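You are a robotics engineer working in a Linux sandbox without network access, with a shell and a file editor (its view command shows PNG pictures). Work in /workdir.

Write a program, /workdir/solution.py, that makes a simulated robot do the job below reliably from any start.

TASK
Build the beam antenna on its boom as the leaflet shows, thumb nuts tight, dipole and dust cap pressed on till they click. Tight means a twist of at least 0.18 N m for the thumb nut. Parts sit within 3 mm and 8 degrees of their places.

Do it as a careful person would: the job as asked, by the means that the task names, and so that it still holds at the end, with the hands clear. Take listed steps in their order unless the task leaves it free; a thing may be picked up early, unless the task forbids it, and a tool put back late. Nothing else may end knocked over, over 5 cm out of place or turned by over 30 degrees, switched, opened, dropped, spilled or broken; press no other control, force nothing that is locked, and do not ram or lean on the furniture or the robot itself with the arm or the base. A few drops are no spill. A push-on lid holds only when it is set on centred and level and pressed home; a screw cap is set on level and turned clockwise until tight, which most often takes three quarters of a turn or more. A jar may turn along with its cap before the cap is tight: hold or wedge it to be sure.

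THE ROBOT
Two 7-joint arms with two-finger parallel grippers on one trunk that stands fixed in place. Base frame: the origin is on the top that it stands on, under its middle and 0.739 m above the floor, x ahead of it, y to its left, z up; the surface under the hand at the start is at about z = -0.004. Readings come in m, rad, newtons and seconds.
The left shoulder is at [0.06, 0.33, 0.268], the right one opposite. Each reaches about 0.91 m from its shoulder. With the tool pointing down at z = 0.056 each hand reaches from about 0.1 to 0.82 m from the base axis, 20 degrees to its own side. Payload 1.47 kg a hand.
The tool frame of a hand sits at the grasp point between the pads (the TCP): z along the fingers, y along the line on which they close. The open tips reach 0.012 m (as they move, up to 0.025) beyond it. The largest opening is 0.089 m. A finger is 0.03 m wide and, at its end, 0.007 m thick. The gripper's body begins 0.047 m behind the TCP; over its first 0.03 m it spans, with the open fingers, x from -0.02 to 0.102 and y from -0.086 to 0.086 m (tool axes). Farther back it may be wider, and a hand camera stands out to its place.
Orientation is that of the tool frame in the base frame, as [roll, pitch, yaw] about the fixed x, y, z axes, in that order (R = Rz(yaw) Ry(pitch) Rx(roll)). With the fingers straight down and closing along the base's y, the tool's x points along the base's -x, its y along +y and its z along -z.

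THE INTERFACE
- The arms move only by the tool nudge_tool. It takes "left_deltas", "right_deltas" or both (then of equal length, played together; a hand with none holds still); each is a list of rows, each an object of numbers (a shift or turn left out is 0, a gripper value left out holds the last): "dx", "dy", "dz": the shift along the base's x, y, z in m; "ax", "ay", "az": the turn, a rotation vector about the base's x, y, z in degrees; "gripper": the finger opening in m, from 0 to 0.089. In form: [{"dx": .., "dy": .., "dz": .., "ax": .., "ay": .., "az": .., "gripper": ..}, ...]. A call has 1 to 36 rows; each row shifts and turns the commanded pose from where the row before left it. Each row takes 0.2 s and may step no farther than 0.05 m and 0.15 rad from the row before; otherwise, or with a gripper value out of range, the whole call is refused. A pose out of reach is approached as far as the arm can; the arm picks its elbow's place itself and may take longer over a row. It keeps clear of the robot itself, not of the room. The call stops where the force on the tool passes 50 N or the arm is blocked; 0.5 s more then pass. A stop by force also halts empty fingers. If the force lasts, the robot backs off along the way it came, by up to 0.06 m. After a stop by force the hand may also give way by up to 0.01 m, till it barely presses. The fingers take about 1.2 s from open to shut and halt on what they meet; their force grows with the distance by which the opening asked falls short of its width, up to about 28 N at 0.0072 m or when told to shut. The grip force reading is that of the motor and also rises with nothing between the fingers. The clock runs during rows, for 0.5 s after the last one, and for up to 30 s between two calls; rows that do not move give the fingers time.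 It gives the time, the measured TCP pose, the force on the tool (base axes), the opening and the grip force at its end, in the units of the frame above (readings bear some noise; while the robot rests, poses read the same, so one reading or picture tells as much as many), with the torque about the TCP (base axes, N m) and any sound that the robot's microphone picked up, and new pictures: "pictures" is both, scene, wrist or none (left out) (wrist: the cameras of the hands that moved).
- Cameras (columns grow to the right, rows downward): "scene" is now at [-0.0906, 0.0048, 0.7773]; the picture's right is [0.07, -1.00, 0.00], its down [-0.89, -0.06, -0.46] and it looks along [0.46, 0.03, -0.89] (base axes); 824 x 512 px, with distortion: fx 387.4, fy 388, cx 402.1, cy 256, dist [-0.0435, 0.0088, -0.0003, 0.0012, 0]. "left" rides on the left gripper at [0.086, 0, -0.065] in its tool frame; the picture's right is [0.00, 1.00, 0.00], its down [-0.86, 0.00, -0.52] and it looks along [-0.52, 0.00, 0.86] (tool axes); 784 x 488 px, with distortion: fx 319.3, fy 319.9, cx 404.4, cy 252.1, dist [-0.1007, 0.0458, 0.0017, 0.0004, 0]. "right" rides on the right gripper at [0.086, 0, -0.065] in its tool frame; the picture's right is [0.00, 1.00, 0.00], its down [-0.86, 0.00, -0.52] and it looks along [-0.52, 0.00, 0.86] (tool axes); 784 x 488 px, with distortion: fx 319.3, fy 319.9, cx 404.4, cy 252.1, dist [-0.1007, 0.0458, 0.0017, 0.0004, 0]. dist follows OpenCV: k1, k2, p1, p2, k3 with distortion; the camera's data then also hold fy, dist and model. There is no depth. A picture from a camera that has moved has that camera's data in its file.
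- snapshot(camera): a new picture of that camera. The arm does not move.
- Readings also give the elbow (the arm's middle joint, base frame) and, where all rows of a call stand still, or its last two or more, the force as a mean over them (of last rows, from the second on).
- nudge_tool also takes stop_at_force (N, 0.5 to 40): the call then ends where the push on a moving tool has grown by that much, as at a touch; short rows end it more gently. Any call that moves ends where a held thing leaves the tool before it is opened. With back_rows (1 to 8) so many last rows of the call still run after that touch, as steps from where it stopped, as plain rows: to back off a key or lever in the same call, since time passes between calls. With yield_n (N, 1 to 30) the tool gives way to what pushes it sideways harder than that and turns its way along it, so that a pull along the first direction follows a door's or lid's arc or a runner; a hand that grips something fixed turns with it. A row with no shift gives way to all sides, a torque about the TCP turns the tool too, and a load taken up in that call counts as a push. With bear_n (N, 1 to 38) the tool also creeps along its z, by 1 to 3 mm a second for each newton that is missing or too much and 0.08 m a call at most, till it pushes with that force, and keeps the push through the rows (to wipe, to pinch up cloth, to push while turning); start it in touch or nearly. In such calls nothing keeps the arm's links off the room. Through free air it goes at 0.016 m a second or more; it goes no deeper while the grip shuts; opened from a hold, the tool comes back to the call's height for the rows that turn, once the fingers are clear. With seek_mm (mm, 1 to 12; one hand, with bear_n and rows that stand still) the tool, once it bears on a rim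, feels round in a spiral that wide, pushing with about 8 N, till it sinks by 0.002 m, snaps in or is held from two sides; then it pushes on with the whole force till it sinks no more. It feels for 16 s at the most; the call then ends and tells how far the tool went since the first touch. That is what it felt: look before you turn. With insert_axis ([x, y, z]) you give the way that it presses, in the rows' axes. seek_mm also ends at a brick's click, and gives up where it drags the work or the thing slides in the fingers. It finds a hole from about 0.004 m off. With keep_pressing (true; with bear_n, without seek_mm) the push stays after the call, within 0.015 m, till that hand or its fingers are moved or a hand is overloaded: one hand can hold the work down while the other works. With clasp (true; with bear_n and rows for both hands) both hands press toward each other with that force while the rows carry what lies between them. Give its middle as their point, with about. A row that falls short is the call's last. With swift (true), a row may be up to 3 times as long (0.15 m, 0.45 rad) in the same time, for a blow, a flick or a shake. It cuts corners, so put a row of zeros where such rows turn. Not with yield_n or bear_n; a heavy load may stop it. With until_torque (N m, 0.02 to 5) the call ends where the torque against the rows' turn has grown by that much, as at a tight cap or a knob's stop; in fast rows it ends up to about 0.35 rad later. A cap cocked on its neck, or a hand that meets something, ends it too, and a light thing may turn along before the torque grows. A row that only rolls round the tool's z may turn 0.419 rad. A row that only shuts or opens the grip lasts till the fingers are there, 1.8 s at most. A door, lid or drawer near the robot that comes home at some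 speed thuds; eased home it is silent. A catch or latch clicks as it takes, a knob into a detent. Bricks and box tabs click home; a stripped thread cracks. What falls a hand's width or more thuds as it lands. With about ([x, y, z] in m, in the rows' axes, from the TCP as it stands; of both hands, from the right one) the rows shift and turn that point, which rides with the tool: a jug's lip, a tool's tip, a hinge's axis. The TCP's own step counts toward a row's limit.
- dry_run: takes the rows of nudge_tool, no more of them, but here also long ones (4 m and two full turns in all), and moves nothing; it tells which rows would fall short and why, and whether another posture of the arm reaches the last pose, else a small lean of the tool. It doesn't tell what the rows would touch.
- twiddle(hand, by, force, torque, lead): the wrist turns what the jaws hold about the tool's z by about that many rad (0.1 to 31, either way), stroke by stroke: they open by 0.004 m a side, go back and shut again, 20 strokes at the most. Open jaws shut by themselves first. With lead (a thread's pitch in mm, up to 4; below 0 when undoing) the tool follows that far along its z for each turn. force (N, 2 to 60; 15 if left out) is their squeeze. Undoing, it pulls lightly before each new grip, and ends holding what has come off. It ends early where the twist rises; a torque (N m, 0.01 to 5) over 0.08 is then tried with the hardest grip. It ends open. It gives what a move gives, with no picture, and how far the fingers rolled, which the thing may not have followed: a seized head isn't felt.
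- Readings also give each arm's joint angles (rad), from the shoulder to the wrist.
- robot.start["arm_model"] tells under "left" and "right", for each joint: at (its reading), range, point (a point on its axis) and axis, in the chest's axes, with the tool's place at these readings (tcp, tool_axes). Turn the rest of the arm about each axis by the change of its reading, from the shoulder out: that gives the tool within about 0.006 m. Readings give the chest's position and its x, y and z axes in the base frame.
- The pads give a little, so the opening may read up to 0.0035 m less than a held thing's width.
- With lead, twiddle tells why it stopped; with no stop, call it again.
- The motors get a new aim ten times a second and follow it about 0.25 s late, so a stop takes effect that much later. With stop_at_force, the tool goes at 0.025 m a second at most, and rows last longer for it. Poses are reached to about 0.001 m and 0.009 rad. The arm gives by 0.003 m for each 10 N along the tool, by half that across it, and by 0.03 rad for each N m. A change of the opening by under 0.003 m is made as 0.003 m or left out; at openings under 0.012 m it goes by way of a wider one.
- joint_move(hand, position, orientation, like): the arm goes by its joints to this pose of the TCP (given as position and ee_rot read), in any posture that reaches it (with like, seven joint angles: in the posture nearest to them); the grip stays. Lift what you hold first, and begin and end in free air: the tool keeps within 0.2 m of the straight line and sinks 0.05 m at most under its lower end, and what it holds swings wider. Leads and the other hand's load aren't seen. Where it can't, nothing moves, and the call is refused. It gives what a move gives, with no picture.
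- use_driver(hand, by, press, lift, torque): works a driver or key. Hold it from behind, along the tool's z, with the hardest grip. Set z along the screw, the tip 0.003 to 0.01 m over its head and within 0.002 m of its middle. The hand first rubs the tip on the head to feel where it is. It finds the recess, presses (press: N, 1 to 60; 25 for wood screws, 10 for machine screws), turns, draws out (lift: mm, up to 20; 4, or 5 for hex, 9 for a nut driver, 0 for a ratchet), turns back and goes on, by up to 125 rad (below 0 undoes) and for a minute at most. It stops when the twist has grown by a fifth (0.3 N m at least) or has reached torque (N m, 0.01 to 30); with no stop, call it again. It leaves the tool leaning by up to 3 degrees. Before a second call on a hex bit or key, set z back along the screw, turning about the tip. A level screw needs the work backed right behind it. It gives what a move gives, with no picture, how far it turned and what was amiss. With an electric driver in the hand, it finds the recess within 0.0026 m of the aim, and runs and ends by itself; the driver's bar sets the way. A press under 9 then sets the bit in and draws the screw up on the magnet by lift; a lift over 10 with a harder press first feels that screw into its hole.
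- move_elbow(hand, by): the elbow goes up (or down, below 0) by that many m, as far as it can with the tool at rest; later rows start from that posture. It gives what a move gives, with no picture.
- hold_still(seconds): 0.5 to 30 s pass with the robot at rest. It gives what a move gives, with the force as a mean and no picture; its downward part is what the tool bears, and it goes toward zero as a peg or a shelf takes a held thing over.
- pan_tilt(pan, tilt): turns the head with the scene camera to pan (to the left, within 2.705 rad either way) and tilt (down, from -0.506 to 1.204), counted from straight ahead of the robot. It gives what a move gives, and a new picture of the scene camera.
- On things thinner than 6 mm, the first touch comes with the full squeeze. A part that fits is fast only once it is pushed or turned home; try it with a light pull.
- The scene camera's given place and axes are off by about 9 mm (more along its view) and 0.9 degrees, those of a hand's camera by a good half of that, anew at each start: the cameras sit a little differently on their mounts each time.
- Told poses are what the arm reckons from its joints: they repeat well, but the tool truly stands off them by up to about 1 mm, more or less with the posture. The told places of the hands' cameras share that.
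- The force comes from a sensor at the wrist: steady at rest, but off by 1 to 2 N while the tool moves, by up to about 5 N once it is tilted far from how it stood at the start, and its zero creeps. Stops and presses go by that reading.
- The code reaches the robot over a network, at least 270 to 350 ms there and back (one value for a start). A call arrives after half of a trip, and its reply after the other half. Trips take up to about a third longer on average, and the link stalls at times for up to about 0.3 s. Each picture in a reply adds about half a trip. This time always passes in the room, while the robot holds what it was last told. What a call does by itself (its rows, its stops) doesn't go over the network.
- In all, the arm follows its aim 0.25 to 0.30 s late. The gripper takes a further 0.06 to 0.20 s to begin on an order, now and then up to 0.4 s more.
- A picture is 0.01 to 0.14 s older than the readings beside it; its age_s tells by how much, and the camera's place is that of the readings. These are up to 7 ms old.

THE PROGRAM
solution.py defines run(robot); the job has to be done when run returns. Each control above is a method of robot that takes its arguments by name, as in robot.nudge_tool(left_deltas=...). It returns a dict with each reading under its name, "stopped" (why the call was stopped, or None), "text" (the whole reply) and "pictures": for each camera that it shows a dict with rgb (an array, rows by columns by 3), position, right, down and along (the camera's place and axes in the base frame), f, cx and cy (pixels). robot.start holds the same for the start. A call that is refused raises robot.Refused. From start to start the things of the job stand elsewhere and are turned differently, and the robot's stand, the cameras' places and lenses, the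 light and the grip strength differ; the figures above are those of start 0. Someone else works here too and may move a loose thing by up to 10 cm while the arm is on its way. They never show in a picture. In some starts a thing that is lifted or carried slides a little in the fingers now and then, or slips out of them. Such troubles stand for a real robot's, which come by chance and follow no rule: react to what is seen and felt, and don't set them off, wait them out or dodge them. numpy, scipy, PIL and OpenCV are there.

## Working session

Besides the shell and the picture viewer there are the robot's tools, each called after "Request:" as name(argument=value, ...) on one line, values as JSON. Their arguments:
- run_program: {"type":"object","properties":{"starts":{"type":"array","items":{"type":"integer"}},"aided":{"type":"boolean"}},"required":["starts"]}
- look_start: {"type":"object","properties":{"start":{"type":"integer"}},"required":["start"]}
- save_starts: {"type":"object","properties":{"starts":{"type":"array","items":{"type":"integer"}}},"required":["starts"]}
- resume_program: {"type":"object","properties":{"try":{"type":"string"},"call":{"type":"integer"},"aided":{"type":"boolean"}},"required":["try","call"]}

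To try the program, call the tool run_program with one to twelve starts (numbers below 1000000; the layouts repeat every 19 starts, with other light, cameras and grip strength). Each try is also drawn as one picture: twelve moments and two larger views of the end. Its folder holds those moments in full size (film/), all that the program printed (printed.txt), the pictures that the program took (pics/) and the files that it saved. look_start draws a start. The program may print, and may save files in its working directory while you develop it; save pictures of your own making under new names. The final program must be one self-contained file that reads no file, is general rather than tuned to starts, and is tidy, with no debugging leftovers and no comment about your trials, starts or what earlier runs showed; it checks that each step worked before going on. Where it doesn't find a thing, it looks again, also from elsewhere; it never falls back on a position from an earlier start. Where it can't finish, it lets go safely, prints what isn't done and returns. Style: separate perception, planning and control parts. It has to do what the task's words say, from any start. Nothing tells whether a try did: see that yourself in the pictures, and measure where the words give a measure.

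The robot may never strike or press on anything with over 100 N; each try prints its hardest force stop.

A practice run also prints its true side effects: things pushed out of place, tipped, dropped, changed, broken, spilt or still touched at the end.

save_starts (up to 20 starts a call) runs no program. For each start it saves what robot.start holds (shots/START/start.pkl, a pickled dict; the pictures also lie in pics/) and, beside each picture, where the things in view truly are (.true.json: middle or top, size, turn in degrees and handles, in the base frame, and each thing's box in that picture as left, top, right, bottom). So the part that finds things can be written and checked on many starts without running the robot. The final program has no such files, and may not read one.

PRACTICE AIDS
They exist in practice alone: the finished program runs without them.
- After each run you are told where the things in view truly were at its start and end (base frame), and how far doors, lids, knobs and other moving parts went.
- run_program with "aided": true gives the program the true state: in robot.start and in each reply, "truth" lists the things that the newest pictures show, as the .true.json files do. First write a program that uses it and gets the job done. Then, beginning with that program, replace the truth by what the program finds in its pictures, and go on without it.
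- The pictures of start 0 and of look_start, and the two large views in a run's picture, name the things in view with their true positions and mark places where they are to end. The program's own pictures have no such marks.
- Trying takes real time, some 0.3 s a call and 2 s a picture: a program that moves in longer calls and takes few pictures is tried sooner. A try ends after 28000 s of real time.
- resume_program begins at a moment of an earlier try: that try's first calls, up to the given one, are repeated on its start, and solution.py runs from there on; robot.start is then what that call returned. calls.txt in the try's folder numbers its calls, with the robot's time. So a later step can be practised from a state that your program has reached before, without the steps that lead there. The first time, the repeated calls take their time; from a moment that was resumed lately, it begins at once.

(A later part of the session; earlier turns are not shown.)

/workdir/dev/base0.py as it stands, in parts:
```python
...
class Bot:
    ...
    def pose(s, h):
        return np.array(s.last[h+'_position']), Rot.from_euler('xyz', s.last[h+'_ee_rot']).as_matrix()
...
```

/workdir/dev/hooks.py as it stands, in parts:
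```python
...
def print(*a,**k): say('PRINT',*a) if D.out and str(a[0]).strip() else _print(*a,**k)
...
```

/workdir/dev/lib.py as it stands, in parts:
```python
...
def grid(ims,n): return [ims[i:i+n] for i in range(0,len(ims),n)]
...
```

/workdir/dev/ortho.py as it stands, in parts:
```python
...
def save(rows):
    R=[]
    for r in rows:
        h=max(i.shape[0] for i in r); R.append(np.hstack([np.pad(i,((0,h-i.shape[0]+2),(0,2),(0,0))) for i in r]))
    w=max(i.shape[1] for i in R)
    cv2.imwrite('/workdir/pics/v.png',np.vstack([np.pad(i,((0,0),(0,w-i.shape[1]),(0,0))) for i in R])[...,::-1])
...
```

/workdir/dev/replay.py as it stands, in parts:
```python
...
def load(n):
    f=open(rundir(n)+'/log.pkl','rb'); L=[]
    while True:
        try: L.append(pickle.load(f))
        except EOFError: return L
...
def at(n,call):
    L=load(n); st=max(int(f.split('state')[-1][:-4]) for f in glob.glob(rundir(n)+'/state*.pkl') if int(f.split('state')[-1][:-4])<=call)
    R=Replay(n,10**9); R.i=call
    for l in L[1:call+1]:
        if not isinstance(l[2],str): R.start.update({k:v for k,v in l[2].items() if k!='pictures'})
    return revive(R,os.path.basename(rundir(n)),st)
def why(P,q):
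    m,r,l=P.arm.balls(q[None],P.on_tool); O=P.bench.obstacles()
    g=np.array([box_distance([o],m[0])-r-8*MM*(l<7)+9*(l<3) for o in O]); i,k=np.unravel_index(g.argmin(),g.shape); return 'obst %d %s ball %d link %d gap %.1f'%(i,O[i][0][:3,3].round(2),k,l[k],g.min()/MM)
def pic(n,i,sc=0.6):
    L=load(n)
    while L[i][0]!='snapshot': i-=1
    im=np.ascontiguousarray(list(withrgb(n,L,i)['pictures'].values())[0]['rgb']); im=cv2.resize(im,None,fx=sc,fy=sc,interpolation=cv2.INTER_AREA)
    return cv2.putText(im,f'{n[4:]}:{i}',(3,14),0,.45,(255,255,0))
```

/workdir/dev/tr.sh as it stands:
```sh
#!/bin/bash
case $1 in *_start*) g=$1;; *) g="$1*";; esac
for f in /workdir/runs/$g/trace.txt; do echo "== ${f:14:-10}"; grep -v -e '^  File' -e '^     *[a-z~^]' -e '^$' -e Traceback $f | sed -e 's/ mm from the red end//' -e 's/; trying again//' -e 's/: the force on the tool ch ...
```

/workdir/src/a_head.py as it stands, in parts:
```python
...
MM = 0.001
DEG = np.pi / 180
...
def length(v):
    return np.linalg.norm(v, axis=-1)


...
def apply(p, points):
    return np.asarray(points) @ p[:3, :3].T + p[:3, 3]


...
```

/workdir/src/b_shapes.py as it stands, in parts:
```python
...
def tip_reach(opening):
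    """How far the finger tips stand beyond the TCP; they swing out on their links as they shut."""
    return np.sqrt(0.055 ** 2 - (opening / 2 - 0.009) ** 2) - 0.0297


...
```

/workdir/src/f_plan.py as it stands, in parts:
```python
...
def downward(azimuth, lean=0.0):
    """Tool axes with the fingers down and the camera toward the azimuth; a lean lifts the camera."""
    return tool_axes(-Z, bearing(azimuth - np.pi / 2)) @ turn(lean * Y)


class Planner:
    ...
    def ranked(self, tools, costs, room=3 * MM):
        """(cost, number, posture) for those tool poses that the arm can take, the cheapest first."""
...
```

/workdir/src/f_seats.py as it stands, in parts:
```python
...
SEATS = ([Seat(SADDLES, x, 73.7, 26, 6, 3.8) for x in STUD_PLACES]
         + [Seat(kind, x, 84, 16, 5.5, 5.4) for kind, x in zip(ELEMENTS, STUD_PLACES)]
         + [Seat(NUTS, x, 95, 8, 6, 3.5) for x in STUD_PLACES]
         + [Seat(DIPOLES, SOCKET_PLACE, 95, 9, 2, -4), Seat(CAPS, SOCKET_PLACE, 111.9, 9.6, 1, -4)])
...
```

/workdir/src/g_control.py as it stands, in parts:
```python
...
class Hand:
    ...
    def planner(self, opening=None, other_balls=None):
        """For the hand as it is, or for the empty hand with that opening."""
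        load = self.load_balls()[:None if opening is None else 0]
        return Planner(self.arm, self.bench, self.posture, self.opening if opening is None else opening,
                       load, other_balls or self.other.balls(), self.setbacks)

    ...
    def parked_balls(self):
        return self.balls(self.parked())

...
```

```bash
cd /workdir && cp dev/final_050.txt solution.py; for d in runs/054_start*; do echo "== $d"; grep -E "DROP|FAILED|PRINT|EMPTY|END|Error|shove|swing" $d/trace.txt | grep -v "PRINT dropped" | cut -c1-120; done
```

```text
== runs/054_start247
 95  179 PRINT the fingers missed the saddle; trying again
117  216 PRINT the saddle slipped out of the fingers; trying again
147  268 DROP saddle [-141.7 -7.5 148.9 | 0.1 0.1 0.0]
170  302 EMPTY saddle [292.8 -29.8 1.2 | 0.0 0.0 0.0]
233  407 DROP saddle [6.8 -7.7 148.9 | -0.0 0.1 0.0]
290  514 EMPTY saddle [305.9 11.0 1.2 | 0.0 0.0 0.0]
422  764 ## shove left False [-63. 114.   0.] [-0.66 -0.17 -0.73]
433  805 PRINT the saddle had to be brought into the open; trying again
494  938 DROP saddle [156.8 -12.1 149.4 | 0.0 0.1 -0.0]
519  978 EMPTY saddle [324.0 -137.7 1.2 | 0.0 0.0 0.0]
595 1122 EMPTY saddle [71.1 -38.4 1.2 | -0.0 -0.0 -172.0]
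621 1208 EMPTY saddle [-106.1 22.3 1.2 | -0.0 -0.0 -172.0]
629 1252 EMPTY saddle [247.5 290.8 1.2 | -0.0 -0.0 -172.0]
632 1258 PRINT no loose saddle was found; trying again
653 1293 EMPTY saddle [400.3 -134.4 1.2 | -0.0 -0.0 -172.0]
662 1306 EMPTY saddle [451.5 -212.4 1.2 | -0.0 -0.0 -172.0]
672 1321 EMPTY saddle [470.2 -195.2 1.2 | -0.0 -0.0 -172.0]
714 1394 EMPTY saddle [70.7 -39.1 1.2 | -0.0 -0.0 -172.0]
748 1459 EMPTY saddle [647.4 -539.7 1.2 | -0.0 -0.0 -172.0]
765 1487 PRINT no loose saddle was found; trying again
818 1582 EMPTY saddle [72.8 -29.7 1.2 | -0.0 -0.0 -172.0]
836 1650 EMPTY saddle [-83.1 27.7 1.2 | -0.0 -0.0 -172.0]
875 1748 EMPTY saddle [348.2 269.2 1.2 | -0.0 -0.0 -172.0]
878 1753 PRINT no loose saddle was found; trying again
927 1837 FAILED saddle 356 mm from the red end time
953 1883 DROP red element [-205.4 2.2 149.6 | -0.1 0.2 0.1]
1074 2108 DROP gold element [-59.0 0.1 150.2 | -0.0 0.0 0.1]
1098 2144 EMPTY gold element [304.7 77.7 1.2 | 0.0 0.0 0.0]
1137 2207 EMPTY gold element [236.5 71.7 15.2 | -0.0 0.0 -58.0]
1146 2223 EMPTY gold element [376.5 69.9 15.2 | -0.0 0.0 -56.0]
1381 2611 PRINT the gold element 186 mm from the red end does not find its mate; trying again
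1570 2903 PRINT the gold element 186 mm from the red end does not find its mate; trying again
1641 3030 DROP green element [14.6 -0.8 149.6 | 0.0 -0.0 -0.0]
1663 3061 EMPTY green element [314.4 4.6 1.0 | 0.0 0.0 0.0]
1695 3118 ## shove right False [-129.  -18.    0.] [ 0.02 -0.17 -0.98]
1707 3154 PRINT the green element had to be brought into the open; trying again
1745 3256 PRINT the right arm has no clear way; trying again
1748 3290 PRINT the right arm has no clear way; trying again
1845 3456 PRINT the thumb nut 31 mm from the red end does not show on its stud; trying again
1896 3696 DROP thumb nut [3.7 -1.9 152.8 | 0.2 -0.2 -75.0]
1920 3734 EMPTY thumb nut [311.4 14.9 1.0 | 0.0 0.0 0.0]
2001 4020 DROP thumb nut [98.1 18.5 152.2 | 0.0 0.1 -105.2]
2027 4059 EMPTY thumb nut [344.5 -75.5 1.0 | 0.0 0.0 0.0]
2057 4108 EMPTY thumb nut [-42.4 -375.7 1.2 | -0.0 -0.0 -172.0]
2073 4136 EMPTY thumb nut [242.5 414.8 1.0 | -0.0 -0.0 -172.0]
2080 4150 EMPTY thumb nut [261.7 41.0 1.2 | -0.0 -0.0 -172.0]
2208 4545 DROP dipole [-89.4 6.4 154.1 | -0.1 -0.0 -0.0]
2260 4629 DROP dust cap [-61.0 4.1 171.3 | -0.1 0.1 14.9]
2288 4674 EMPTY dust cap [308.5 79.7 1.0 | 0.0 0.0 0.0]
2358 4798 PRINT no loose dust cap was found; trying again
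2437 4936 PRINT no loose dust cap was found; trying again
2520 5100 PRINT no loose dust cap was found; trying again
2596 5228 EMPTY dust cap [349.3 89.4 1.0 | -0.0 -0.0 -172.0]
2599 5232 PRINT no loose dust cap was found; trying again
2682 5384 PRINT no loose dust cap was found; trying again
2767 5552 EMPTY dust cap [349.3 89.4 1.0 | -0.0 -0.0 -172.0]
2770 5557 FAILED dust cap 106 mm from the red end no loose dust cap was found
2771 5560 END cpu 656
== runs/054_start248
173  297 DROP saddle [103.0 11.9 149.5 | 0.0 0.1 0.0]
194  326 EMPTY saddle [380.6 -85.8 8.4 | 0.0 0.0 0.0]
208  350 PRINT the saddle has been moved; trying again
330  555 DROP saddle [153.0 -13.7 149.1 | -0.1 -0.0 0.2]
365  618 EMPTY saddle [357.1 -137.1 8.4 | 0.0 0.0 0.0]
385  662 EMPTY saddle [365.7 -61.0 8.4 | 0.0 -0.0 -178.0]
392  674 EMPTY saddle [463.0 -466.6 8.7 | 0.0 0.0 30.3]
408  702 EMPTY saddle [316.1 251.8 8.4 | 0.0 -0.0 -178.0]
420  719 EMPTY saddle [461.6 211.1 8.4 | 0.0 -0.0 -178.0]
480  831 EMPTY saddle [358.2 245.6 8.4 | 0.0 -0.0 -178.0]
483  836 PRINT no loose saddle was found; trying again
510  890 EMPTY saddle [368.4 -52.9 8.4 | 0.0 -0.0 -178.0]
569  991 EMPTY saddle [329.2 293.9 8.4 | 0.0 -0.0 -178.0]
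586 1024 PRINT no loose saddle was found; trying again
610 1070 ## _swing_boom  right saddle [359.3 -61.4 25.2 | 180.0 0.0 -28.8]
610 1070 ## shove right False [   3. -130.    0.] [ 0.67  0.01 -0.74]
620 1120 PRINT the saddle had to be brought into the open; trying again
670 1210 PRINT the fingers missed the saddle; trying again
688 1239 PRINT the fingers missed the saddle; trying again
758 1365 PRINT the boom has been moved; trying again
801 1435 DROP red element [-192.2 -11.6 149.7 | 0.1 0.1 0.1]
872 1566 PRINT the red element slipped out of the fingers; trying again
943 1684 DROP gold element [-23.2 -0.8 149.5 | 0.1 0.1 179.9]
1034 1828 DROP green element [72.7 -2.1 149.7 | -0.1 -0.1 -0.1]
1101 1949 PRINT the left arm stopped: stopped (left hand): the held thing left the tool; the commanded pose is now the m
1178 2084 DROP blue element [103.5 0.4 150.4 | 0.1 -0.0 0.2]
1364 2544 DROP thumb nut [16.7 -5.5 152.9 | -0.0 -0.0 -45.0]
1385 2576 EMPTY thumb nut [357.2 -1.1 8.4 | 0.0 0.0 0.0]
1509 3088 EMPTY thumb nut [319.4 295.1 8.4 | 0.0 -0.0 -178.0]
1578 3206 EMPTY thumb nut [426.5 383.9 8.4 | 0.0 -0.0 -178.0]
1584 3216 EMPTY thumb nut [321.8 418.8 8.4 | 0.0 -0.0 -178.0]
1587 3221 PRINT no loose thumb nut was found; trying again
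1605 3250 EMPTY thumb nut [320.0 276.0 8.4 | 0.0 -0.0 -178.0]
1666 3357 EMPTY thumb nut [351.2 341.2 8.4 | 0.0 -0.0 -178.0]
1676 3376 EMPTY thumb nut [427.7 435.4 8.4 | 0.0 -0.0 -178.0]
1679 3381 PRINT no loose thumb nut was found; trying again
1717 3442 EMPTY thumb nut [315.7 286.4 8.4 | 0.0 -0.0 -178.0]
1764 3524 EMPTY thumb nut [-34.6 -348.2 8.4 | 0.0 -0.0 -178.0]
1771 3536 EMPTY thumb nut [428.3 420.9 8.4 | 0.0 -0.0 -178.0]
1774 3540 PRINT no loose thumb nut was found; trying again
1789 3565 EMPTY thumb nut [320.5 275.7 8.4 | 0.0 -0.0 -178.0]
1848 3682 EMPTY thumb nut [426.7 383.4 8.4 | 0.0 -0.0 -178.0]
1857 3696 EMPTY thumb nut [321.9 437.0 8.4 | 0.0 -0.0 -178.0]
1860 3701 PRINT no loose thumb nut was found; trying again
1883 3740 EMPTY thumb nut [320.3 275.4 8.4 | 0.0 -0.0 -178.0]
1950 3852 EMPTY thumb nut [-32.1 -349.7 8.4 | 0.0 -0.0 -178.0]
1958 3866 EMPTY thumb nut [427.9 397.8 8.4 | 0.0 -0.0 -178.0]
1964 3878 EMPTY thumb nut [325.7 439.0 8.4 | 0.0 -0.0 -178.0]
1971 3890 EMPTY thumb nut [425.8 434.9 8.4 | 0.0 -0.0 -178.0]
1974 3895 PRINT no loose thumb nut was found; trying again
2018 3971 EMPTY thumb nut [305.4 285.8 8.4 | 0.0 -0.0 -178.0]
2057 4041 EMPTY thumb nut [426.5 382.3 8.4 | 0.0 -0.0 -178.0]
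2063 4051 EMPTY thumb nut [322.1 339.6 8.4 | 0.0 -0.0 -178.0]
2066 4056 FAILED thumb nut 356 mm from the red end no loose thumb nut was found
2112 4173 DROP dipole [-36.2 -34.7 154.4 | -0.1 0.1 -179.9]
2189 4322 DROP dipole [-59.7 -58.8 154.4 | -0.1 -0.0 0.2]
2319 4569 DROP dust cap [-60.9 9.2 172.2 | 0.1 -0.1 119.9]
2379 4680 EMPTY dust cap [371.6 76.3 8.4 | 0.0 0.0 0.0]
2435 4769 END cpu 408
== runs/054_start249
199  344 PRINT the saddle has been moved; trying again
299  517 DROP saddle [167.5 14.8 149.6 | -0.0 0.1 179.9]
412  714 DROP red element [-169.1 3.4 150.9 | 0.1 -0.1 0.0]
435  747 PRINT the red element has been moved; trying again
529  905 DROP gold element [-15.9 2.0 149.8 | -0.2 0.2 -179.8]
551  934 EMPTY gold element [302.6 202.6 7.9 | 0.0 0.0 0.0]
590  996 EMPTY gold element [379.0 242.3 21.9 | -0.0 0.0 -94.3]
626 1062 EMPTY gold element [359.4 171.5 21.9 | -0.0 0.0 -92.3]
714 1212 DROP green element [67.6 2.0 150.1 | 0.1 -0.0 0.0]
735 1241 EMPTY green element [294.9 119.1 7.9 | 0.0 0.0 0.0]
771 1300 EMPTY green element [226.5 165.7 21.9 | -0.0 0.0 -94.3]
786 1328 ## shove left False [55. -4.  0.] [ 0.02  0.24 -0.97]
799 1364 PRINT the green element had to be brought into the open; trying again
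933 1610 DROP blue element [114.6 -18.2 149.3 | -0.1 -0.2 180.0]
1015 1743 DROP thumb nut [-156.2 -4.7 152.7 | -0.1 0.1 14.9]
1037 1772 EMPTY thumb nut [307.3 343.2 7.9 | 0.0 0.0 0.0]
1090 1854 PRINT the right arm has no clear way; trying again
1099 1864 PRINT the right arm has no clear way; trying again
1108 1874 PRINT the right arm has no clear way; trying again
1117 1885 PRINT the right arm has no clear way; trying again
1126 1895 PRINT the right arm has no clear way; trying again
1135 1905 FAILED thumb nut 31 mm from the red end the right arm has no clear way
1162 1972 DROP thumb nut [8.5 -13.7 152.7 | -0.1 -0.0 59.9]
1216 2068 EMPTY thumb nut [284.9 179.8 7.9 | 0.0 0.0 0.0]
1348 2590 EMPTY thumb nut [264.2 227.5 7.9 | -0.0 -0.0 175.7]
1357 2606 EMPTY thumb nut [281.0 250.8 7.9 | -0.0 -0.0 175.7]
1364 2619 EMPTY thumb nut [344.6 223.4 7.9 | -0.0 -0.0 175.7]
1372 2632 EMPTY thumb nut [233.7 410.8 7.9 | -0.0 -0.0 175.7]
1379 2644 EMPTY thumb nut [232.3 216.4 7.9 | -0.0 -0.0 175.7]
1408 2691 EMPTY thumb nut [364.9 434.5 7.9 | -0.0 -0.0 175.7]
1415 2705 EMPTY thumb nut [248.1 164.7 7.9 | -0.0 -0.0 175.7]
1422 2717 EMPTY thumb nut [434.6 496.5 7.9 | -0.0 -0.0 175.7]
1429 2729 EMPTY thumb nut [330.9 186.2 7.9 | -0.0 -0.0 175.7]
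1450 2764 EMPTY thumb nut [372.1 244.5 7.9 | -0.0 -0.0 175.7]
1456 2771 EMPTY thumb nut [304.6 273.7 7.9 | -0.0 -0.0 175.7]
1462 2784 EMPTY thumb nut [185.7 492.2 7.9 | -0.0 -0.0 175.7]
1484 2822 EMPTY thumb nut [234.3 191.8 7.9 | -0.0 -0.0 175.7]
1503 2855 EMPTY thumb nut [502.3 537.3 7.9 | -0.0 -0.0 175.7]
1515 2874 EMPTY thumb nut [399.0 531.8 7.9 | -0.0 -0.0 175.7]
1518 2879 PRINT no loose thumb nut was found; trying again
1557 2935 EMPTY thumb nut [365.4 434.2 7.9 | -0.0 -0.0 175.7]
1597 3008 EMPTY thumb nut [497.7 571.1 7.9 | -0.0 -0.0 175.7]
1609 3029 EMPTY thumb nut [398.2 540.8 7.9 | -0.0 -0.0 175.7]
1615 3039 EMPTY thumb nut [501.6 519.8 7.9 | -0.0 -0.0 175.7]
1618 3044 PRINT no loose thumb nut was found; trying again
1657 3107 EMPTY thumb nut [368.8 430.1 7.9 | -0.0 -0.0 175.7]
1691 3169 EMPTY thumb nut [498.0 570.9 7.9 | -0.0 -0.0 175.7]
1698 3182 EMPTY thumb nut [462.4 620.9 7.9 | -0.0 -0.0 175.7]
1701 3186 PRINT no loose thumb nut was found; trying again
1740 3249 EMPTY thumb nut [279.3 439.2 7.9 | -0.0 -0.0 175.7]
1760 3277 EMPTY thumb nut [155.1 265.6 7.9 | -0.0 -0.0 175.7]
1782 3336 EMPTY thumb nut [393.4 254.3 7.9 | -0.0 -0.0 175.7]
1789 3346 EMPTY thumb nut [391.6 527.6 7.9 | -0.0 -0.0 175.7]
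1795 3356 EMPTY thumb nut [499.0 544.3 7.9 | -0.0 -0.0 175.7]
1818 3405 EMPTY thumb nut [336.7 236.5 7.9 | -0.0 -0.0 175.7]
1826 3417 EMPTY thumb nut [204.3 429.0 7.9 | -0.0 -0.0 175.7]
1833 3429 EMPTY thumb nut [239.5 220.5 7.9 | -0.0 -0.0 175.7]
1853 3462 EMPTY thumb nut [367.9 401.6 7.9 | -0.0 -0.0 175.7]
1856 3466 PRINT no loose thumb nut was found; trying again
1870 3489 EMPTY thumb nut [376.5 413.1 7.9 | -0.0 -0.0 175.7]
1929 3598 EMPTY thumb nut [497.7 571.1 7.9 | -0.0 -0.0 175.7]
1932 3602 PRINT no loose thumb nut was found; trying again
1971 3666 FAILED thumb nut 356 mm from the red end time
1999 3715 DROP dipole [-94.9 17.3 154.3 | -0.2 0.1 0.3]
2032 3766 EMPTY dipole [324.0 280.2 7.9 | 0.0 0.0 0.0]
2057 3948 EMPTY dipole [-17.4 -324.6 21.9 | -0.0 0.0 -50.3]
2085 4093 EMPTY dipole [-18.1 325.7 21.9 | -0.0 -0.0 -138.3]
2098 4131 EMPTY dipole [332.9 670.1 21.9 | -0.0 0.0 -18.3]
2110 4150 EMPTY dipole [388.0 316.0 21.9 | -0.0 -0.0 -116.3]
2133 4226 EMPTY dipole [160.2 213.1 21.9 | 0.0 0.0 -10.3]
2152 4276 EMPTY dipole [212.2 -126.8 21.9 | -0.0 -0.0 177.7]
2167 4296 EMPTY dipole [343.4 -61.5 21.9 | -0.0 0.0 -102.3]
2174 4310 EMPTY dipole [359.0 177.7 21.9 | -0.0 0.0 -36.3]
2196 4347 EMPTY dipole [121.5 416.7 21.9 | -0.0 0.0 -88.3]
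2211 4413 EMPTY dipole [272.6 702.3 21.9 | -0.0 0.0 -102.3]
2229 4497 EMPTY dipole [422.5 693.0 21.9 | -0.0 0.0 -88.3]
2236 4529 EMPTY dipole [256.5 124.9 21.9 | -0.0 -0.0 -140.3]
2273 4635 EMPTY dipole [110.2 279.0 21.9 | -0.0 -0.0 179.7]
2279 4659 EMPTY dipole [388.2 379.1 21.9 | -0.0 -0.0 -170.3]
2297 4691 EMPTY dipole [224.1 267.3 21.9 | -0.0 -0.0 -104.3]
2319 4788 FAILED dipole 106 mm from the red end time
2320 4790 END cpu 887
== runs/054_start250
 81  150 DROP saddle [-152.7 2.3 150.0 | -0.0 0.1 -0.1]
265  462 DROP saddle [88.3 -5.5 149.9 | -0.1 -0.1 -0.1]
341  598 EMPTY saddle [290.1 -31.8 3.9 | 0.0 0.0 0.0]
473  831 DROP red element [-196.4 38.3 150.2 | 0.2 0.1 -179.8]
602 1085 DROP gold element [53.2 2.0 149.8 | 0.1 -0.1 -0.2]
739 1325 DROP green element [63.5 -19.5 150.0 | 0.2 -0.0 -0.0]
847 1509 DROP blue element [126.6 18.5 149.9 | 0.1 -0.1 -179.9]
1009 1918 DROP thumb nut [9.0 12.5 152.8 | -0.0 -0.1 -45.2]
1034 1958 EMPTY thumb nut [303.2 48.9 3.9 | 0.0 0.0 0.0]
1175 2482 EMPTY thumb nut [240.6 285.3 3.9 | 0.0 0.0 -176.7]
1200 2537 EMPTY thumb nut [-19.8 -169.1 3.9 | 0.0 0.0 -176.7]
1222 2574 EMPTY thumb nut [382.9 378.0 3.9 | 0.0 0.0 -176.7]
1252 2628 EMPTY thumb nut [241.4 480.3 3.9 | 0.0 0.0 -176.7]
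1269 2655 PRINT no loose thumb nut was found; trying again
1412 3074 DROP dipole [-77.0 40.5 154.5 | 0.1 -0.2 -179.7]
1452 3158 DROP dipole [-81.8 6.2 153.8 | -0.2 -0.2 0.1]
1508 3263 EMPTY dipole [291.3 139.4 3.9 | 0.0 0.0 0.0]
1621 3455 DROP dust cap [-73.3 -5.1 171.5 | 0.1 0.2 89.8]
1682 3579 EMPTY dust cap [280.8 130.1 3.9 | 0.0 0.0 0.0]
1788 3757 END cpu 292
```

```bash
cd /workdir && cat runs/054_start*/trace.txt | grep -c DROP; sed -n '/^class Sighting/,/^class Grip/p' src/*.py | head -150; sed -n '/def travel/,/def move/p' src/g_control.py | head -70
```

```text
38
class Sighting:
    """A place where a loose part seems to lie; each view that agrees adds to its votes."""

    def __init__(self, kind, place, votes):
        self.kind, self.place, self.votes = kind, place, votes

    def is_at(self, kind, place):
        return self.kind is kind and length(self.place[:2, 3] - place[:2, 3]) < (0.06 if kind.long else 0.022)


class Bench:
    """What is known to stand on the bench. Its frame is where the boom first stood, square to the wall."""

    X_RANGE, Y_RANGE = (-0.53, 0.66), (-0.42, 0.35)

    def __init__(self, boom, shoulders):
        self.frame = self.boom = boom
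        self.shoulders = shoulders
        self.leaflet = self.board = self.rack = None
        self.built = []
        self.loose = []
        self.failed_grips = []
        self.clutter = False

    @property
    def level(self):
        return self.boom[2, 3]

    def foot_box(self):
        return box(self.boom, (-113, 107), (-60, 60), (0, 15))

    def boom_boxes(self):
        boxes = [box(self.boom, (-194, 194), (-10.5, 10.5), (49, BOOM_TOP)),
                 box(self.boom, (-23, 17), (-20, 20), (15, 50)),
                 box(self.boom, (SOCKET_PLACE - 15, SOCKET_PLACE + 15), (-20, 20), (BOOM_TOP, SOCKET_TOP))]
        boxes += [box(self.boom, (x - 3, x + 3), (-3, 3), (BOOM_TOP, STUD_TOP)) for x in STUD_PLACES]
        return boxes + [box(self.boom @ seat.place, *ranges) for seat in self.built for ranges in seat.kind.bounds]

    @staticmethod
    def mast_boxes():
        return [box(np.eye(4), (-55, 55), (-55, 55), (-10, 25)), box(np.eye(4), (-60, 75), (-28, 28), (25, 135)),
                box(pose(0.12 * Z, turn(-9.5 * DEG * Y)), (-30, 25), (-25, 25), (0, 400))]

    def leaflet_boxes(self, depth=3):
        """The leaflet's stand, with its slanting panel taken to be this thick."""
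        panel = self.leaflet @ pose(-96 * MM * Y, turn(62.1 * DEG * X))
        return [box(panel, (-211, 211), (0, 299), (-depth, 2)), box(self.leaflet, (-211, 211), (-96, 97), (0, 2)),
                box(self.leaflet, (-110, 110), (0, 97), (0, 170))]

    def plate_boxes(self):
        """The dark patches under the arms."""
        return [box(pose([*s[:2], self.level]), (-94, 84), (-68, 68), (0, 8)) for s in self.shoulders]

    def furniture(self):
        """The wall, the neighbouring jobs, the head, and the larger things of this job."""
        boxes = [box(self.frame, (-2000, 2000), (358, 900), (0, 2000)),
                 box(self.frame, (660, 1500), (-350, 360), (0, 200)),
                 box(self.frame, (820, 1500), (150, 360), (0, 280)),
                 box(self.frame, (-1500, -518), (-110, 140), (0, 40)),
                 box(self.frame, (-555, -515), (65, 115), (0, 92)),
                 box(self.frame, (-1500, -760), (-200, 140), (0, 100)),
                 box(self.frame, (-1500, -700), (140, 360), (0, 280)),
                 box(np.eye(4), (-170, -20), (-60, 60), (450, 860)),
                 box(self.board, (-95, 95), (-100, 100), (0, 8)), self.foot_box()]
        boxes += [box(self.rack, *ranges) for ranges in RACK_BLOCKS if self.rack is not None]
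        return boxes + self.boom_boxes() + self.mast_boxes() + self.leaflet_boxes(130)

    def obstacles(self):
        parts = [box(s.place, *ranges) for s in self.loose if s.votes > 1.2 for ranges in s.kind.bounds]
        return self.furniture() + parts

    def height_over(self, points):
        """How far points are from what a part could lie on."""
        return np.minimum(points[..., 2] - self.level, box_distance(self.furniture(), points))

    def distance(self, points):
        """How far points are from the bench top, from all on it, and from the zones kept free around the arms' feet."""
        zone = np.interp(points[..., 2] / MM, (0, 25, 40, 100, 135, 200), (65, 69, 79, 76, 55, -200)) * MM
        return np.min([points[..., 2] - self.level, box_distance(self.obstacles(), points)]
                      + [length((points - shoulder)[..., :2]) - zone for shoulder in self.shoulders], 0)

    def masks(self, view):
        """Pixels that show tall furniture; those that show dark plates; and those on top of the boom's foot."""
        groups = (self.boom_boxes() + self.mast_boxes() + self.leaflet_boxes(), self.plate_boxes() + [self.foot_box()],
                  [box(self.boom, (-107, 101), (-54, 54), (14, 15))])
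        return [box_pixels(view, boxes) for boxes in groups]

    def note(self, top):
        """Takes in what a top view shows, and doubts what it should show but does not."""
        self.clutter = np.where(top.open, top.coloured, self.clutter)
        confirmed = []
        wanted = dict.fromkeys(seat.kind for seat in SEATS if seat not in self.built)
        for kind in wanted:
            for place, suits in top.spots(kind):
                if length((place[:3, 3] - self.shoulders)[:, :2]).min() < 68 * MM:
                    continue
                sighting = next((s for s in self.loose if s.is_at(kind, place)), None)
                if sighting is None:
                    sighting = Sighting(kind, place, 0)
                    self.loose.append(sighting)
                if 3 * suits > 0.8 * sighting.votes:
                    sighting.place = place
                sighting.votes = max(sighting.votes, min(sighting.votes + suits, 3 * suits))
                confirmed.append(sighting)
        for sighting in self.loose:
            if sighting not in confirmed and top.sees(sighting.place[:3, 3]):
                sighting.votes -= 1
        self.loose = [s for s in self.loose if s.votes > 0 and s.kind in wanted]

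    def forget(self, kind, place):
        """Drops the sightings that a part with this pose accounts for."""
        def within(sighting):
            return kind.shape.distance(apply(inverse(place), sighting.place[None, :3, 3]))[0] < 6 * MM
        self.loose = [s for s in self.loose if not s.is_at(kind, place) and not within(s)]

    def distrust(self, tool):
        """An extra cost for a tool pose that is like one at which a grip has failed."""
        cost = 0
        for failed in self.failed_grips:
            change = inverse(failed) @ tool
            turns = np.arccos(np.clip([abs(change[1, 1]), change[2, 2]], -1, 1))
            cost += 5 * np.exp(-length(np.r_[change[:3, 3] / (7 * MM), turns / (25 * DEG)]) ** 2)
        return cost

    def doubt_around(self, place):
        for sighting in self.loose:
            if length(sighting.place[:3, 3] - place[:3, 3]) < 0.1:
                sighting.votes = min(sighting.votes, 0.1)

    def expect(self, kind, place):
        self.forget(kind, place)
        self.loose.append(Sighting(kind, place, 3.5))

    def free_room(self, points):
        """How much bare bench, with no part of the antenna to come over it, lies around the spots under the points."""
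        boxes = self.obstacles() + [box(self.boom, (-200, 200), (-90, 90), (-100, 100))]
        clutter = np.pad(cv2.erode(self.clutter.astype(np.uint8), brush(5))[1:-1, 1:-1], 1, constant_values=1)
        cells = (apply(inverse(self.frame), points)[..., :2] - [self.X_RANGE[0], self.Y_RANGE[0]]) / TopView.CELL
        columns, rows = np.clip(cells, 0, np.array(clutter.shape[::-1]) - 1).astype(int).T
        rooms = [cv2.distanceTransform(1 - clutter, cv2.DIST_L2, 3)[rows, columns].T * TopView.CELL,
                 box_distance(boxes, points * [1, 1, 0] + self.level * Z), points[..., 0] - 0.06]
        return np.min(rooms + [length((points - shoulder)[..., :2]) - 0.14 for shoulder in self.shoulders], 0)

    def free_spots(self, room, near):
        """A few spots on the bench that are near a point and have about this much room."""
        x, y = np.meshgrid(np.arange(*self.X_RANGE, 0.04), np.arange(*self.Y_RANGE, 0.04))
        spots = apply(self.frame, np.c_[x.ravel(), y.ravel(), 0 * x.ravel()])
        return spots[np.argsort(length(spots - near) + 12 * np.maximum(room - self.free_room(spots), 0))[:14:2]]


    def travel(self, goals):
        """By the joints to the first of these postures that has a clear way, if need be back the way the arm came."""
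        tries = [(room, self.trail[-6:]) for room in (0.025, 0.014, 0.006, 0.07)] + [(0.004, self.trail[::2])]
        for (room, trail), goal in itertools.product(tries, goals[:3]):
            if np.abs(goal - self.posture).max() < 0.003:
                return
            way = self.planner().way(goal, room, trail)
            if way is not None and all(self._joint_move(posture) for posture in way):
                return
        raise Trouble(f"the {self.side} arm has no clear way")

    def _joint_move(self, posture, splits=2):
        """Whether the arm got there; a move that is refused is tried again in halves."""
        tool, before = self.arm.tools(posture)[0], self.posture
        try:
            reply = self.link.call("joint_move", hand=self.side, position=tool[:3, 3].tolist(), like=posture.tolist(),
                                   orientation=Rotation.from_matrix(tool[:3, :3]).as_euler("xyz").tolist())
        except Trouble:
            halves = (before + posture) / 2, posture
            return splits > 0 and all(self._joint_move(half, splits - 1) for half in halves)
        self.trail = self.trail[-38:] + [before, posture]
        if reply["stopped"]:
            raise Trouble(f"the {self.side} arm stopped: {reply['stopped']}")
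        return True

    def parked(self):
        """A posture out to the arm's own side, clear of the work."""
        return np.array([np.sign(self.arm.shoulder[1]) * self.arm.axes[0, 2] * 0.9, -0.7, 0, 2.4, 0, 1.44, 0])

    def parked_balls(self):
        return self.balls(self.parked())

    def park(self):
        if np.abs(self.parked() - self.posture)[:6].max() > 0.15:
            self.travel([np.r_[self.parked()[:6], np.clip(self.posture[6], -1.5, 1.5)]])
```

```bash
cd /workdir && W=150 dev/tr.sh 054_start249 1015 1100; W=150 dev/tr.sh 054_start247 560 596;  W=150 dev/tr.sh 054_start247 700 715; cd dev; python - <<'EOF'
from replay import *
ims=[pic('054_start247',595,.55),pic('054_start247',592,.55),pic('054_start247',2288,.55),pic('054_start249',1090,.55),pic('054_start249',2032,.55)]
L=load('054_start249'); i=[i for i in range(1340,1520) if L[i][0]=='snapshot' and 'scene' in L[i][2]['pictures']][0]; ims.append(pic('054_start249',i,.52))
save(grid(ims,3))
EOF
```

```text
== 054_start249
1015 1743 DROP thumb nut [-156.2 -4.7 152.7 | -0.1 0.1 14.9]
1016 1744 > {} z171.7 F [-0.4, -0.9, -0.6] heard: thud
1021 1752 PRINT dropped
1023 1753 on_seat None err [121.4 123.5 87.9] yaw 74.0 tilt 0
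1023 1753 ## near_seat left thumb nut 31 mm fr
1037 1772 EMPTY thumb nut [307.3 343.2 7.9 | 0.0 0.0 0.0]
1045 1786 identify thumb nut [218.9 -243.6 6.7 | 14.9 3.9 -17.2] 0.86 err [-0.1 -0.6 -0.3] yaw -161.0 tilt 16
1045 1786 take right grip(w26 lean30 c4.3) slant 22 spare 16
1058 1807 inspect [0. 0. 0.] sup 0.64 open 25.6 err [ 0.2 0.3 -0.1] yaw -160.0 tilt 17
1063 1816 inspect [0.2 0.4 0. ] sup 0.77 open 25.6 err [ 0.2 0.5 -0.7] yaw 78.0 tilt 1
1082 1844 hole: part [-0. 0.5 5.8] seen [ 0.1 0.7 -0. ] cam [ 0.9 -0.1 -0.5] F [-4.6 -7.7 3.6]
1085 1847 on_seat 5.8 err [-0.5 -0.2 -0.2] yaw 61.0 tilt 0
1090 1854 PRINT the right arm has no clear way
1092 1856 on_seat 6.2 err [-0.5 -0.2 0.2] yaw 61.0 tilt 0
1094 1857 on_seat 6.2 err [-0.5 -0.2 0.2] yaw 61.0 tilt 0
1099 1864 PRINT the right arm has no clear way
== 054_start247
561 1047 REFUSED joint_move was refused: it found no way there; nothing moved
580 1088 identify saddle [57.2 -37.5 -10.0 | 136.7 73.6 159.3] 0.37 err [ -2.8 0.5 -14. ] yaw -154.0 tilt 90
584 1094 identify saddle [59.2 -38.4 -9.3 | 32.2 7.3 -76.1] 0.27 err [ -0.8 -0.4 -13.3] yaw -154.0 tilt 90
588 1106 identify saddle [60.5 -36.2 -4.6 | 25.3 7.0 -155.7] 0.34 err [ 0.5 1.8 -8.6] yaw -154.0 tilt 90
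592 1116 identify saddle [59.1 -33.7 -5.3 | -132.1 90.0 -108.5] 0.34 err [-0.9 4.3 -9.3] yaw -154.0 tilt 90
595 1122 identify saddle [60.4 -36.7 -4.4 | 22.4 6.7 -121.6] 0.37 err [ 0.4 1.3 -8.4] yaw -154.0 tilt 90
595 1122 EMPTY saddle [71.1 -38.4 1.2 | -0.0 -0.0 -172.0]
== 054_start247
702 1373 identify saddle [66.4 -37.2 -6.9 | 77.3 1.8 -48.6] 0.28 err [ 6.4 0.8 -10.9] yaw -154.0 tilt 90
706 1379 identify saddle [66.6 -34.6 -0.3 | 2.1 16.6 -145.3] 0.35 err [ 6.6 3.4 -4.3] yaw -154.0 tilt 90
710 1386 identify saddle [59.8 -37.2 -4.3 | 22.3 2.5 -116.2] 0.37 err [-0.2 0.8 -8.3] yaw -154.0 tilt 90
714 1394 identify saddle [62.8 -32.6 -0.7 | 21.8 2.8 -116.8] 0.34 err [ 2.8 5.4 -4.7] yaw -154.0 tilt 90
714 1394 EMPTY saddle [70.7 -39.1 1.2 | -0.0 -0.0 -172.0]
```

View /workdir/pics/v.png

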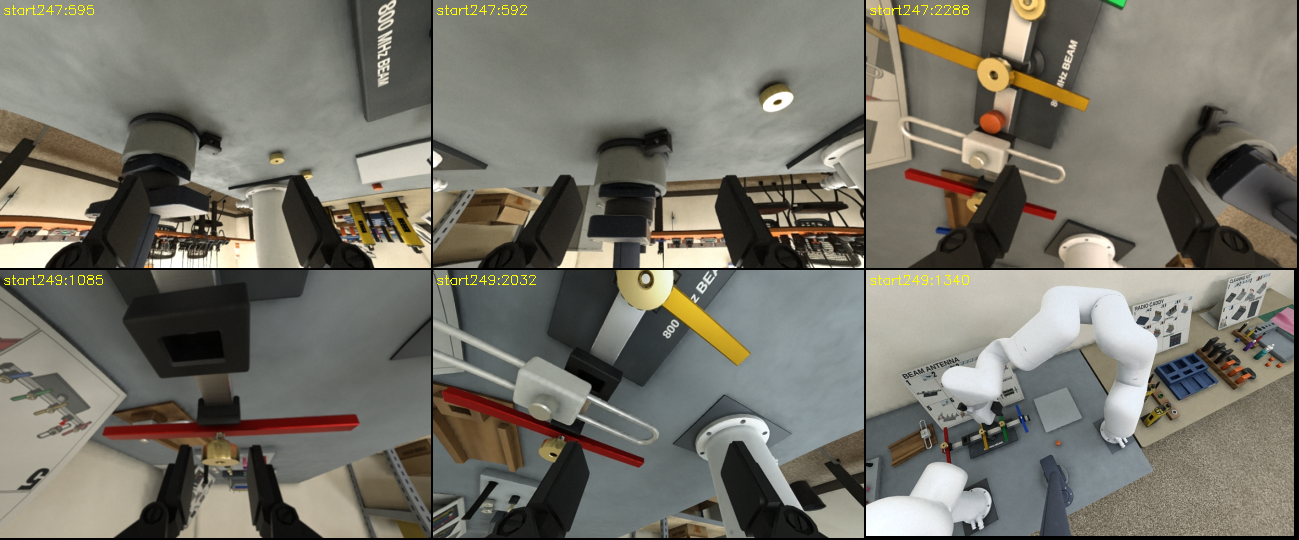

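```bash
cd /workdir/dev && sed -n '/^class Planner/,/def way_out/p' ../src/f_plan.py | head -90; python - <<'EOF'
from replay import *
j=at('054_start249',1087); seat=SEATS[8]
for hand in j.hands:
    up=apply(hand.boom@seat.place,(tip_reach(0.03)+0.003)*Z)
    tools=[pose(up,downward(a*DEG)) for a in range(0,360,30)]
    P=hand.planner(0.038) if hand.side=='right' else hand.planner(0.038,hand.other.parked_balls())
    R=P.ranked(tools,np.zeros(12),-0.5*MM); print(hand.side,up,length(up-hand.arm.shoulder),len(R),[round(r[0],1) for r in R[:5]])
    R=P.ranked(tools,np.zeros(12),-1); print(len(R),[why(P,r[2]) for r in R[:3]])
EOF
```

```text
class Planner:
    """Chooses postures and ways for one arm that keep clear of the bench and of the robot.

    The more setbacks a step has had, the more its choices stray from the cheapest one.
    """

    def __init__(self, arm, bench, posture, opening, load, other_balls, setbacks):
        self.arm, self.bench, self.posture, self.other_balls = arm, bench, posture, other_balls
        self.load, self.on_tool = load, np.r_[hand_balls(opening), load]
        self.delicate = FINGER_BALLS + len(load)
        self.setbacks = setbacks

    def hand_gaps(self, tools):
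        """Room around the gripper's body, and around its fingers and load, at the tool poses."""
        middles = self.on_tool[:, :3] @ tools[:, :3, :3].transpose(0, 2, 1) + tools[:, None, :3, 3]
        gaps = self.bench.distance(middles) - self.on_tool[:, 3]
        return gaps[:, :-self.delicate].min(1), gaps[:, -self.delicate:].min(1)

    def gaps(self, postures):
        """Room between the arm and the bench's things, and between the arm and the robot."""
        middles, radii, links = self.arm.balls(postures, self.on_tool)
        moving = links > 2
        to_bench = (self.bench.distance(middles[:, moving]) - radii[moving] - 8 * MM * (links[moving] < 7)).min(1)
        others, other_radii = self.other_balls
        far, near = links > 4, links < 3
        return to_bench, np.minimum(
            ball_gap(middles[:, moving], radii[moving], others[None], other_radii),
            ball_gap(middles[:, far], radii[far], middles[:, near], radii[near]))

    def ranked(self, tools, costs, room=3 * MM):
        """(cost, number, posture) for those tool poses that the arm can take, the cheapest first."""
        tools = np.array(tools)
        costs = costs + 0.3 * min(self.setbacks, 4) * np.random.default_rng(self.setbacks).random(len(tools))
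        costs = costs + 40 * np.maximum(-tools[:, 0, 3], 0)
        body, fingers = self.hand_gaps(tools)
        left, found = np.flatnonzero((body > max(room, 2 * MM)) & (fingers > room)), []
        for swivels in ((0,), (0.5, -0.5, 1.0, -1.0)):
            if len(left) == 0:
                break
            numbers, swivel = np.repeat(left, len(swivels)), np.tile(swivels, len(left))
            postures, good = self.arm.reach(tools[numbers], swivel)
            if not good.any():
                continue
            numbers, postures = numbers[good], postures[good]
            to_bench, to_robot = self.gaps(postures)
            strain = (8 * np.maximum(0.25 - self.arm.room(postures), 0) + 200 * np.maximum(0.03 - to_robot, 0)
                      + 2 * np.maximum(0.8 - postures[:, 3], 0) + 6 * np.maximum(postures[:, 3] - 2.95, 0)
                      + 2 * np.maximum(0.4 - np.abs(postures[:, 5]), 0))
            total = (costs[numbers] + strain + 60 * np.maximum(room + 0.015 - body[numbers], 0)
                     + 0.5 * np.abs(postures[:, 2]) + 0.1 * np.abs(postures - self.posture).max(1))
            clear = (to_bench > room) & (to_robot > 4 * MM)
            found += zip(total[clear], numbers[clear], postures[clear])
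            left = np.setdiff1d(left, numbers[clear & (strain < 0.3)])
            left = left[costs[left] < min((f[0] for f in found), default=np.inf)]
        return sorted(found, key=lambda f: f[0])

    def looks(self, target, size, camera, distances, apart=()):
        """Ranked postures from which the hand's camera has a free sight of a target, away from earlier eyes."""
        tools, costs = [], []
        for azimuth, lean, distance in itertools.product(range(0, 360, 30), (-25, -10, 5, 20, 35), distances):
            axes = downward(azimuth * DEG, lean * DEG)
            tools.append(pose(target - axes @ apply(camera, distance * Z), axes))
            costs.append(((lean - 10) / 28) ** 2 + 8 * (distance - distances[0]))
        tools, costs = np.array(tools), np.array(costs)
        eyes = (tools @ camera)[:, :3, 3]
        shares = np.linspace(0.2, 0.9, 12)
        lines = target + (eyes - target)[:, None] * shares[:, None]
        free = box_distance(self.bench.furniture(), lines)
        for shoulder in self.bench.shoulders:
            free = np.minimum(free, length((lines - shoulder)[..., :2]) - 0.05)
        costs += 300 * np.maximum(size * (1 - shares) - free, 0).max(1)
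        for eye in apart:
            costs += 6 * np.maximum(0.5 - angle_between(eyes - target, eye - target), 0)
        between_tips = np.array([apply(tool, np.linspace(-Y, Y, 7) * 0.04 + 0.012 * Z) for tool in tools])
        may_shut = self.bench.distance(between_tips).min(1) > 0.026
        return [posture for _, _, posture in self.ranked(tools[may_shut], costs[may_shut], 12 * MM)]

    def looks_from(self, target, camera, azimuth, lean, distance):
        """Ranked postures from which the hand's camera sees a target from about this side."""
        changes = np.array(list(itertools.product((0, 0.25, -0.25, 0.5, -0.5), (0, 0.17, 0.35), (0, 0.04))))
        axes = [downward(azimuth + a, lean + b) for a, b, _ in changes]
        tools = [pose(target - a @ apply(camera, (distance + c) * Z), a) for a, c in zip(axes, changes[:, 2])]
        return [posture for _, _, posture in self.ranked(tools, np.abs(changes) @ [0.6, 0.6, 3], 0.025)]

    def overviews(self, target, camera):
        """Ranked postures from which the hand's camera looks down on a wide stretch around a target."""
        tools, costs = [], []
        for azimuth, lean, distance in itertools.product(range(0, 360, 30), (25, 10, -5), (0.36, 0.3, 0.44)):
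            axes = downward(azimuth * DEG, lean * DEG)
            tools.append(pose(target - axes @ apply(camera, distance * unit([0, -0.12, 1])), axes))
left [0.31 0.35 0.12] 0.2927358969009675 14 [np.float64(0.3), np.float64(0.3), np.float64(0.4), np.float64(0.4), np.float64(0.4)]
15 ['obst 25 [0.31 0.35 0.08] ball 104 link 7 gap 10.6', 'obst 25 [0.31 0.35 0.08] ball 79 link 7 gap 10.6', 'obst 21 [0.31 0.35 0.07] ball 103 link 7 gap 15.9']
right [0.31 0.35 0.12] 0.7394340768718582 0 []
0 []
```

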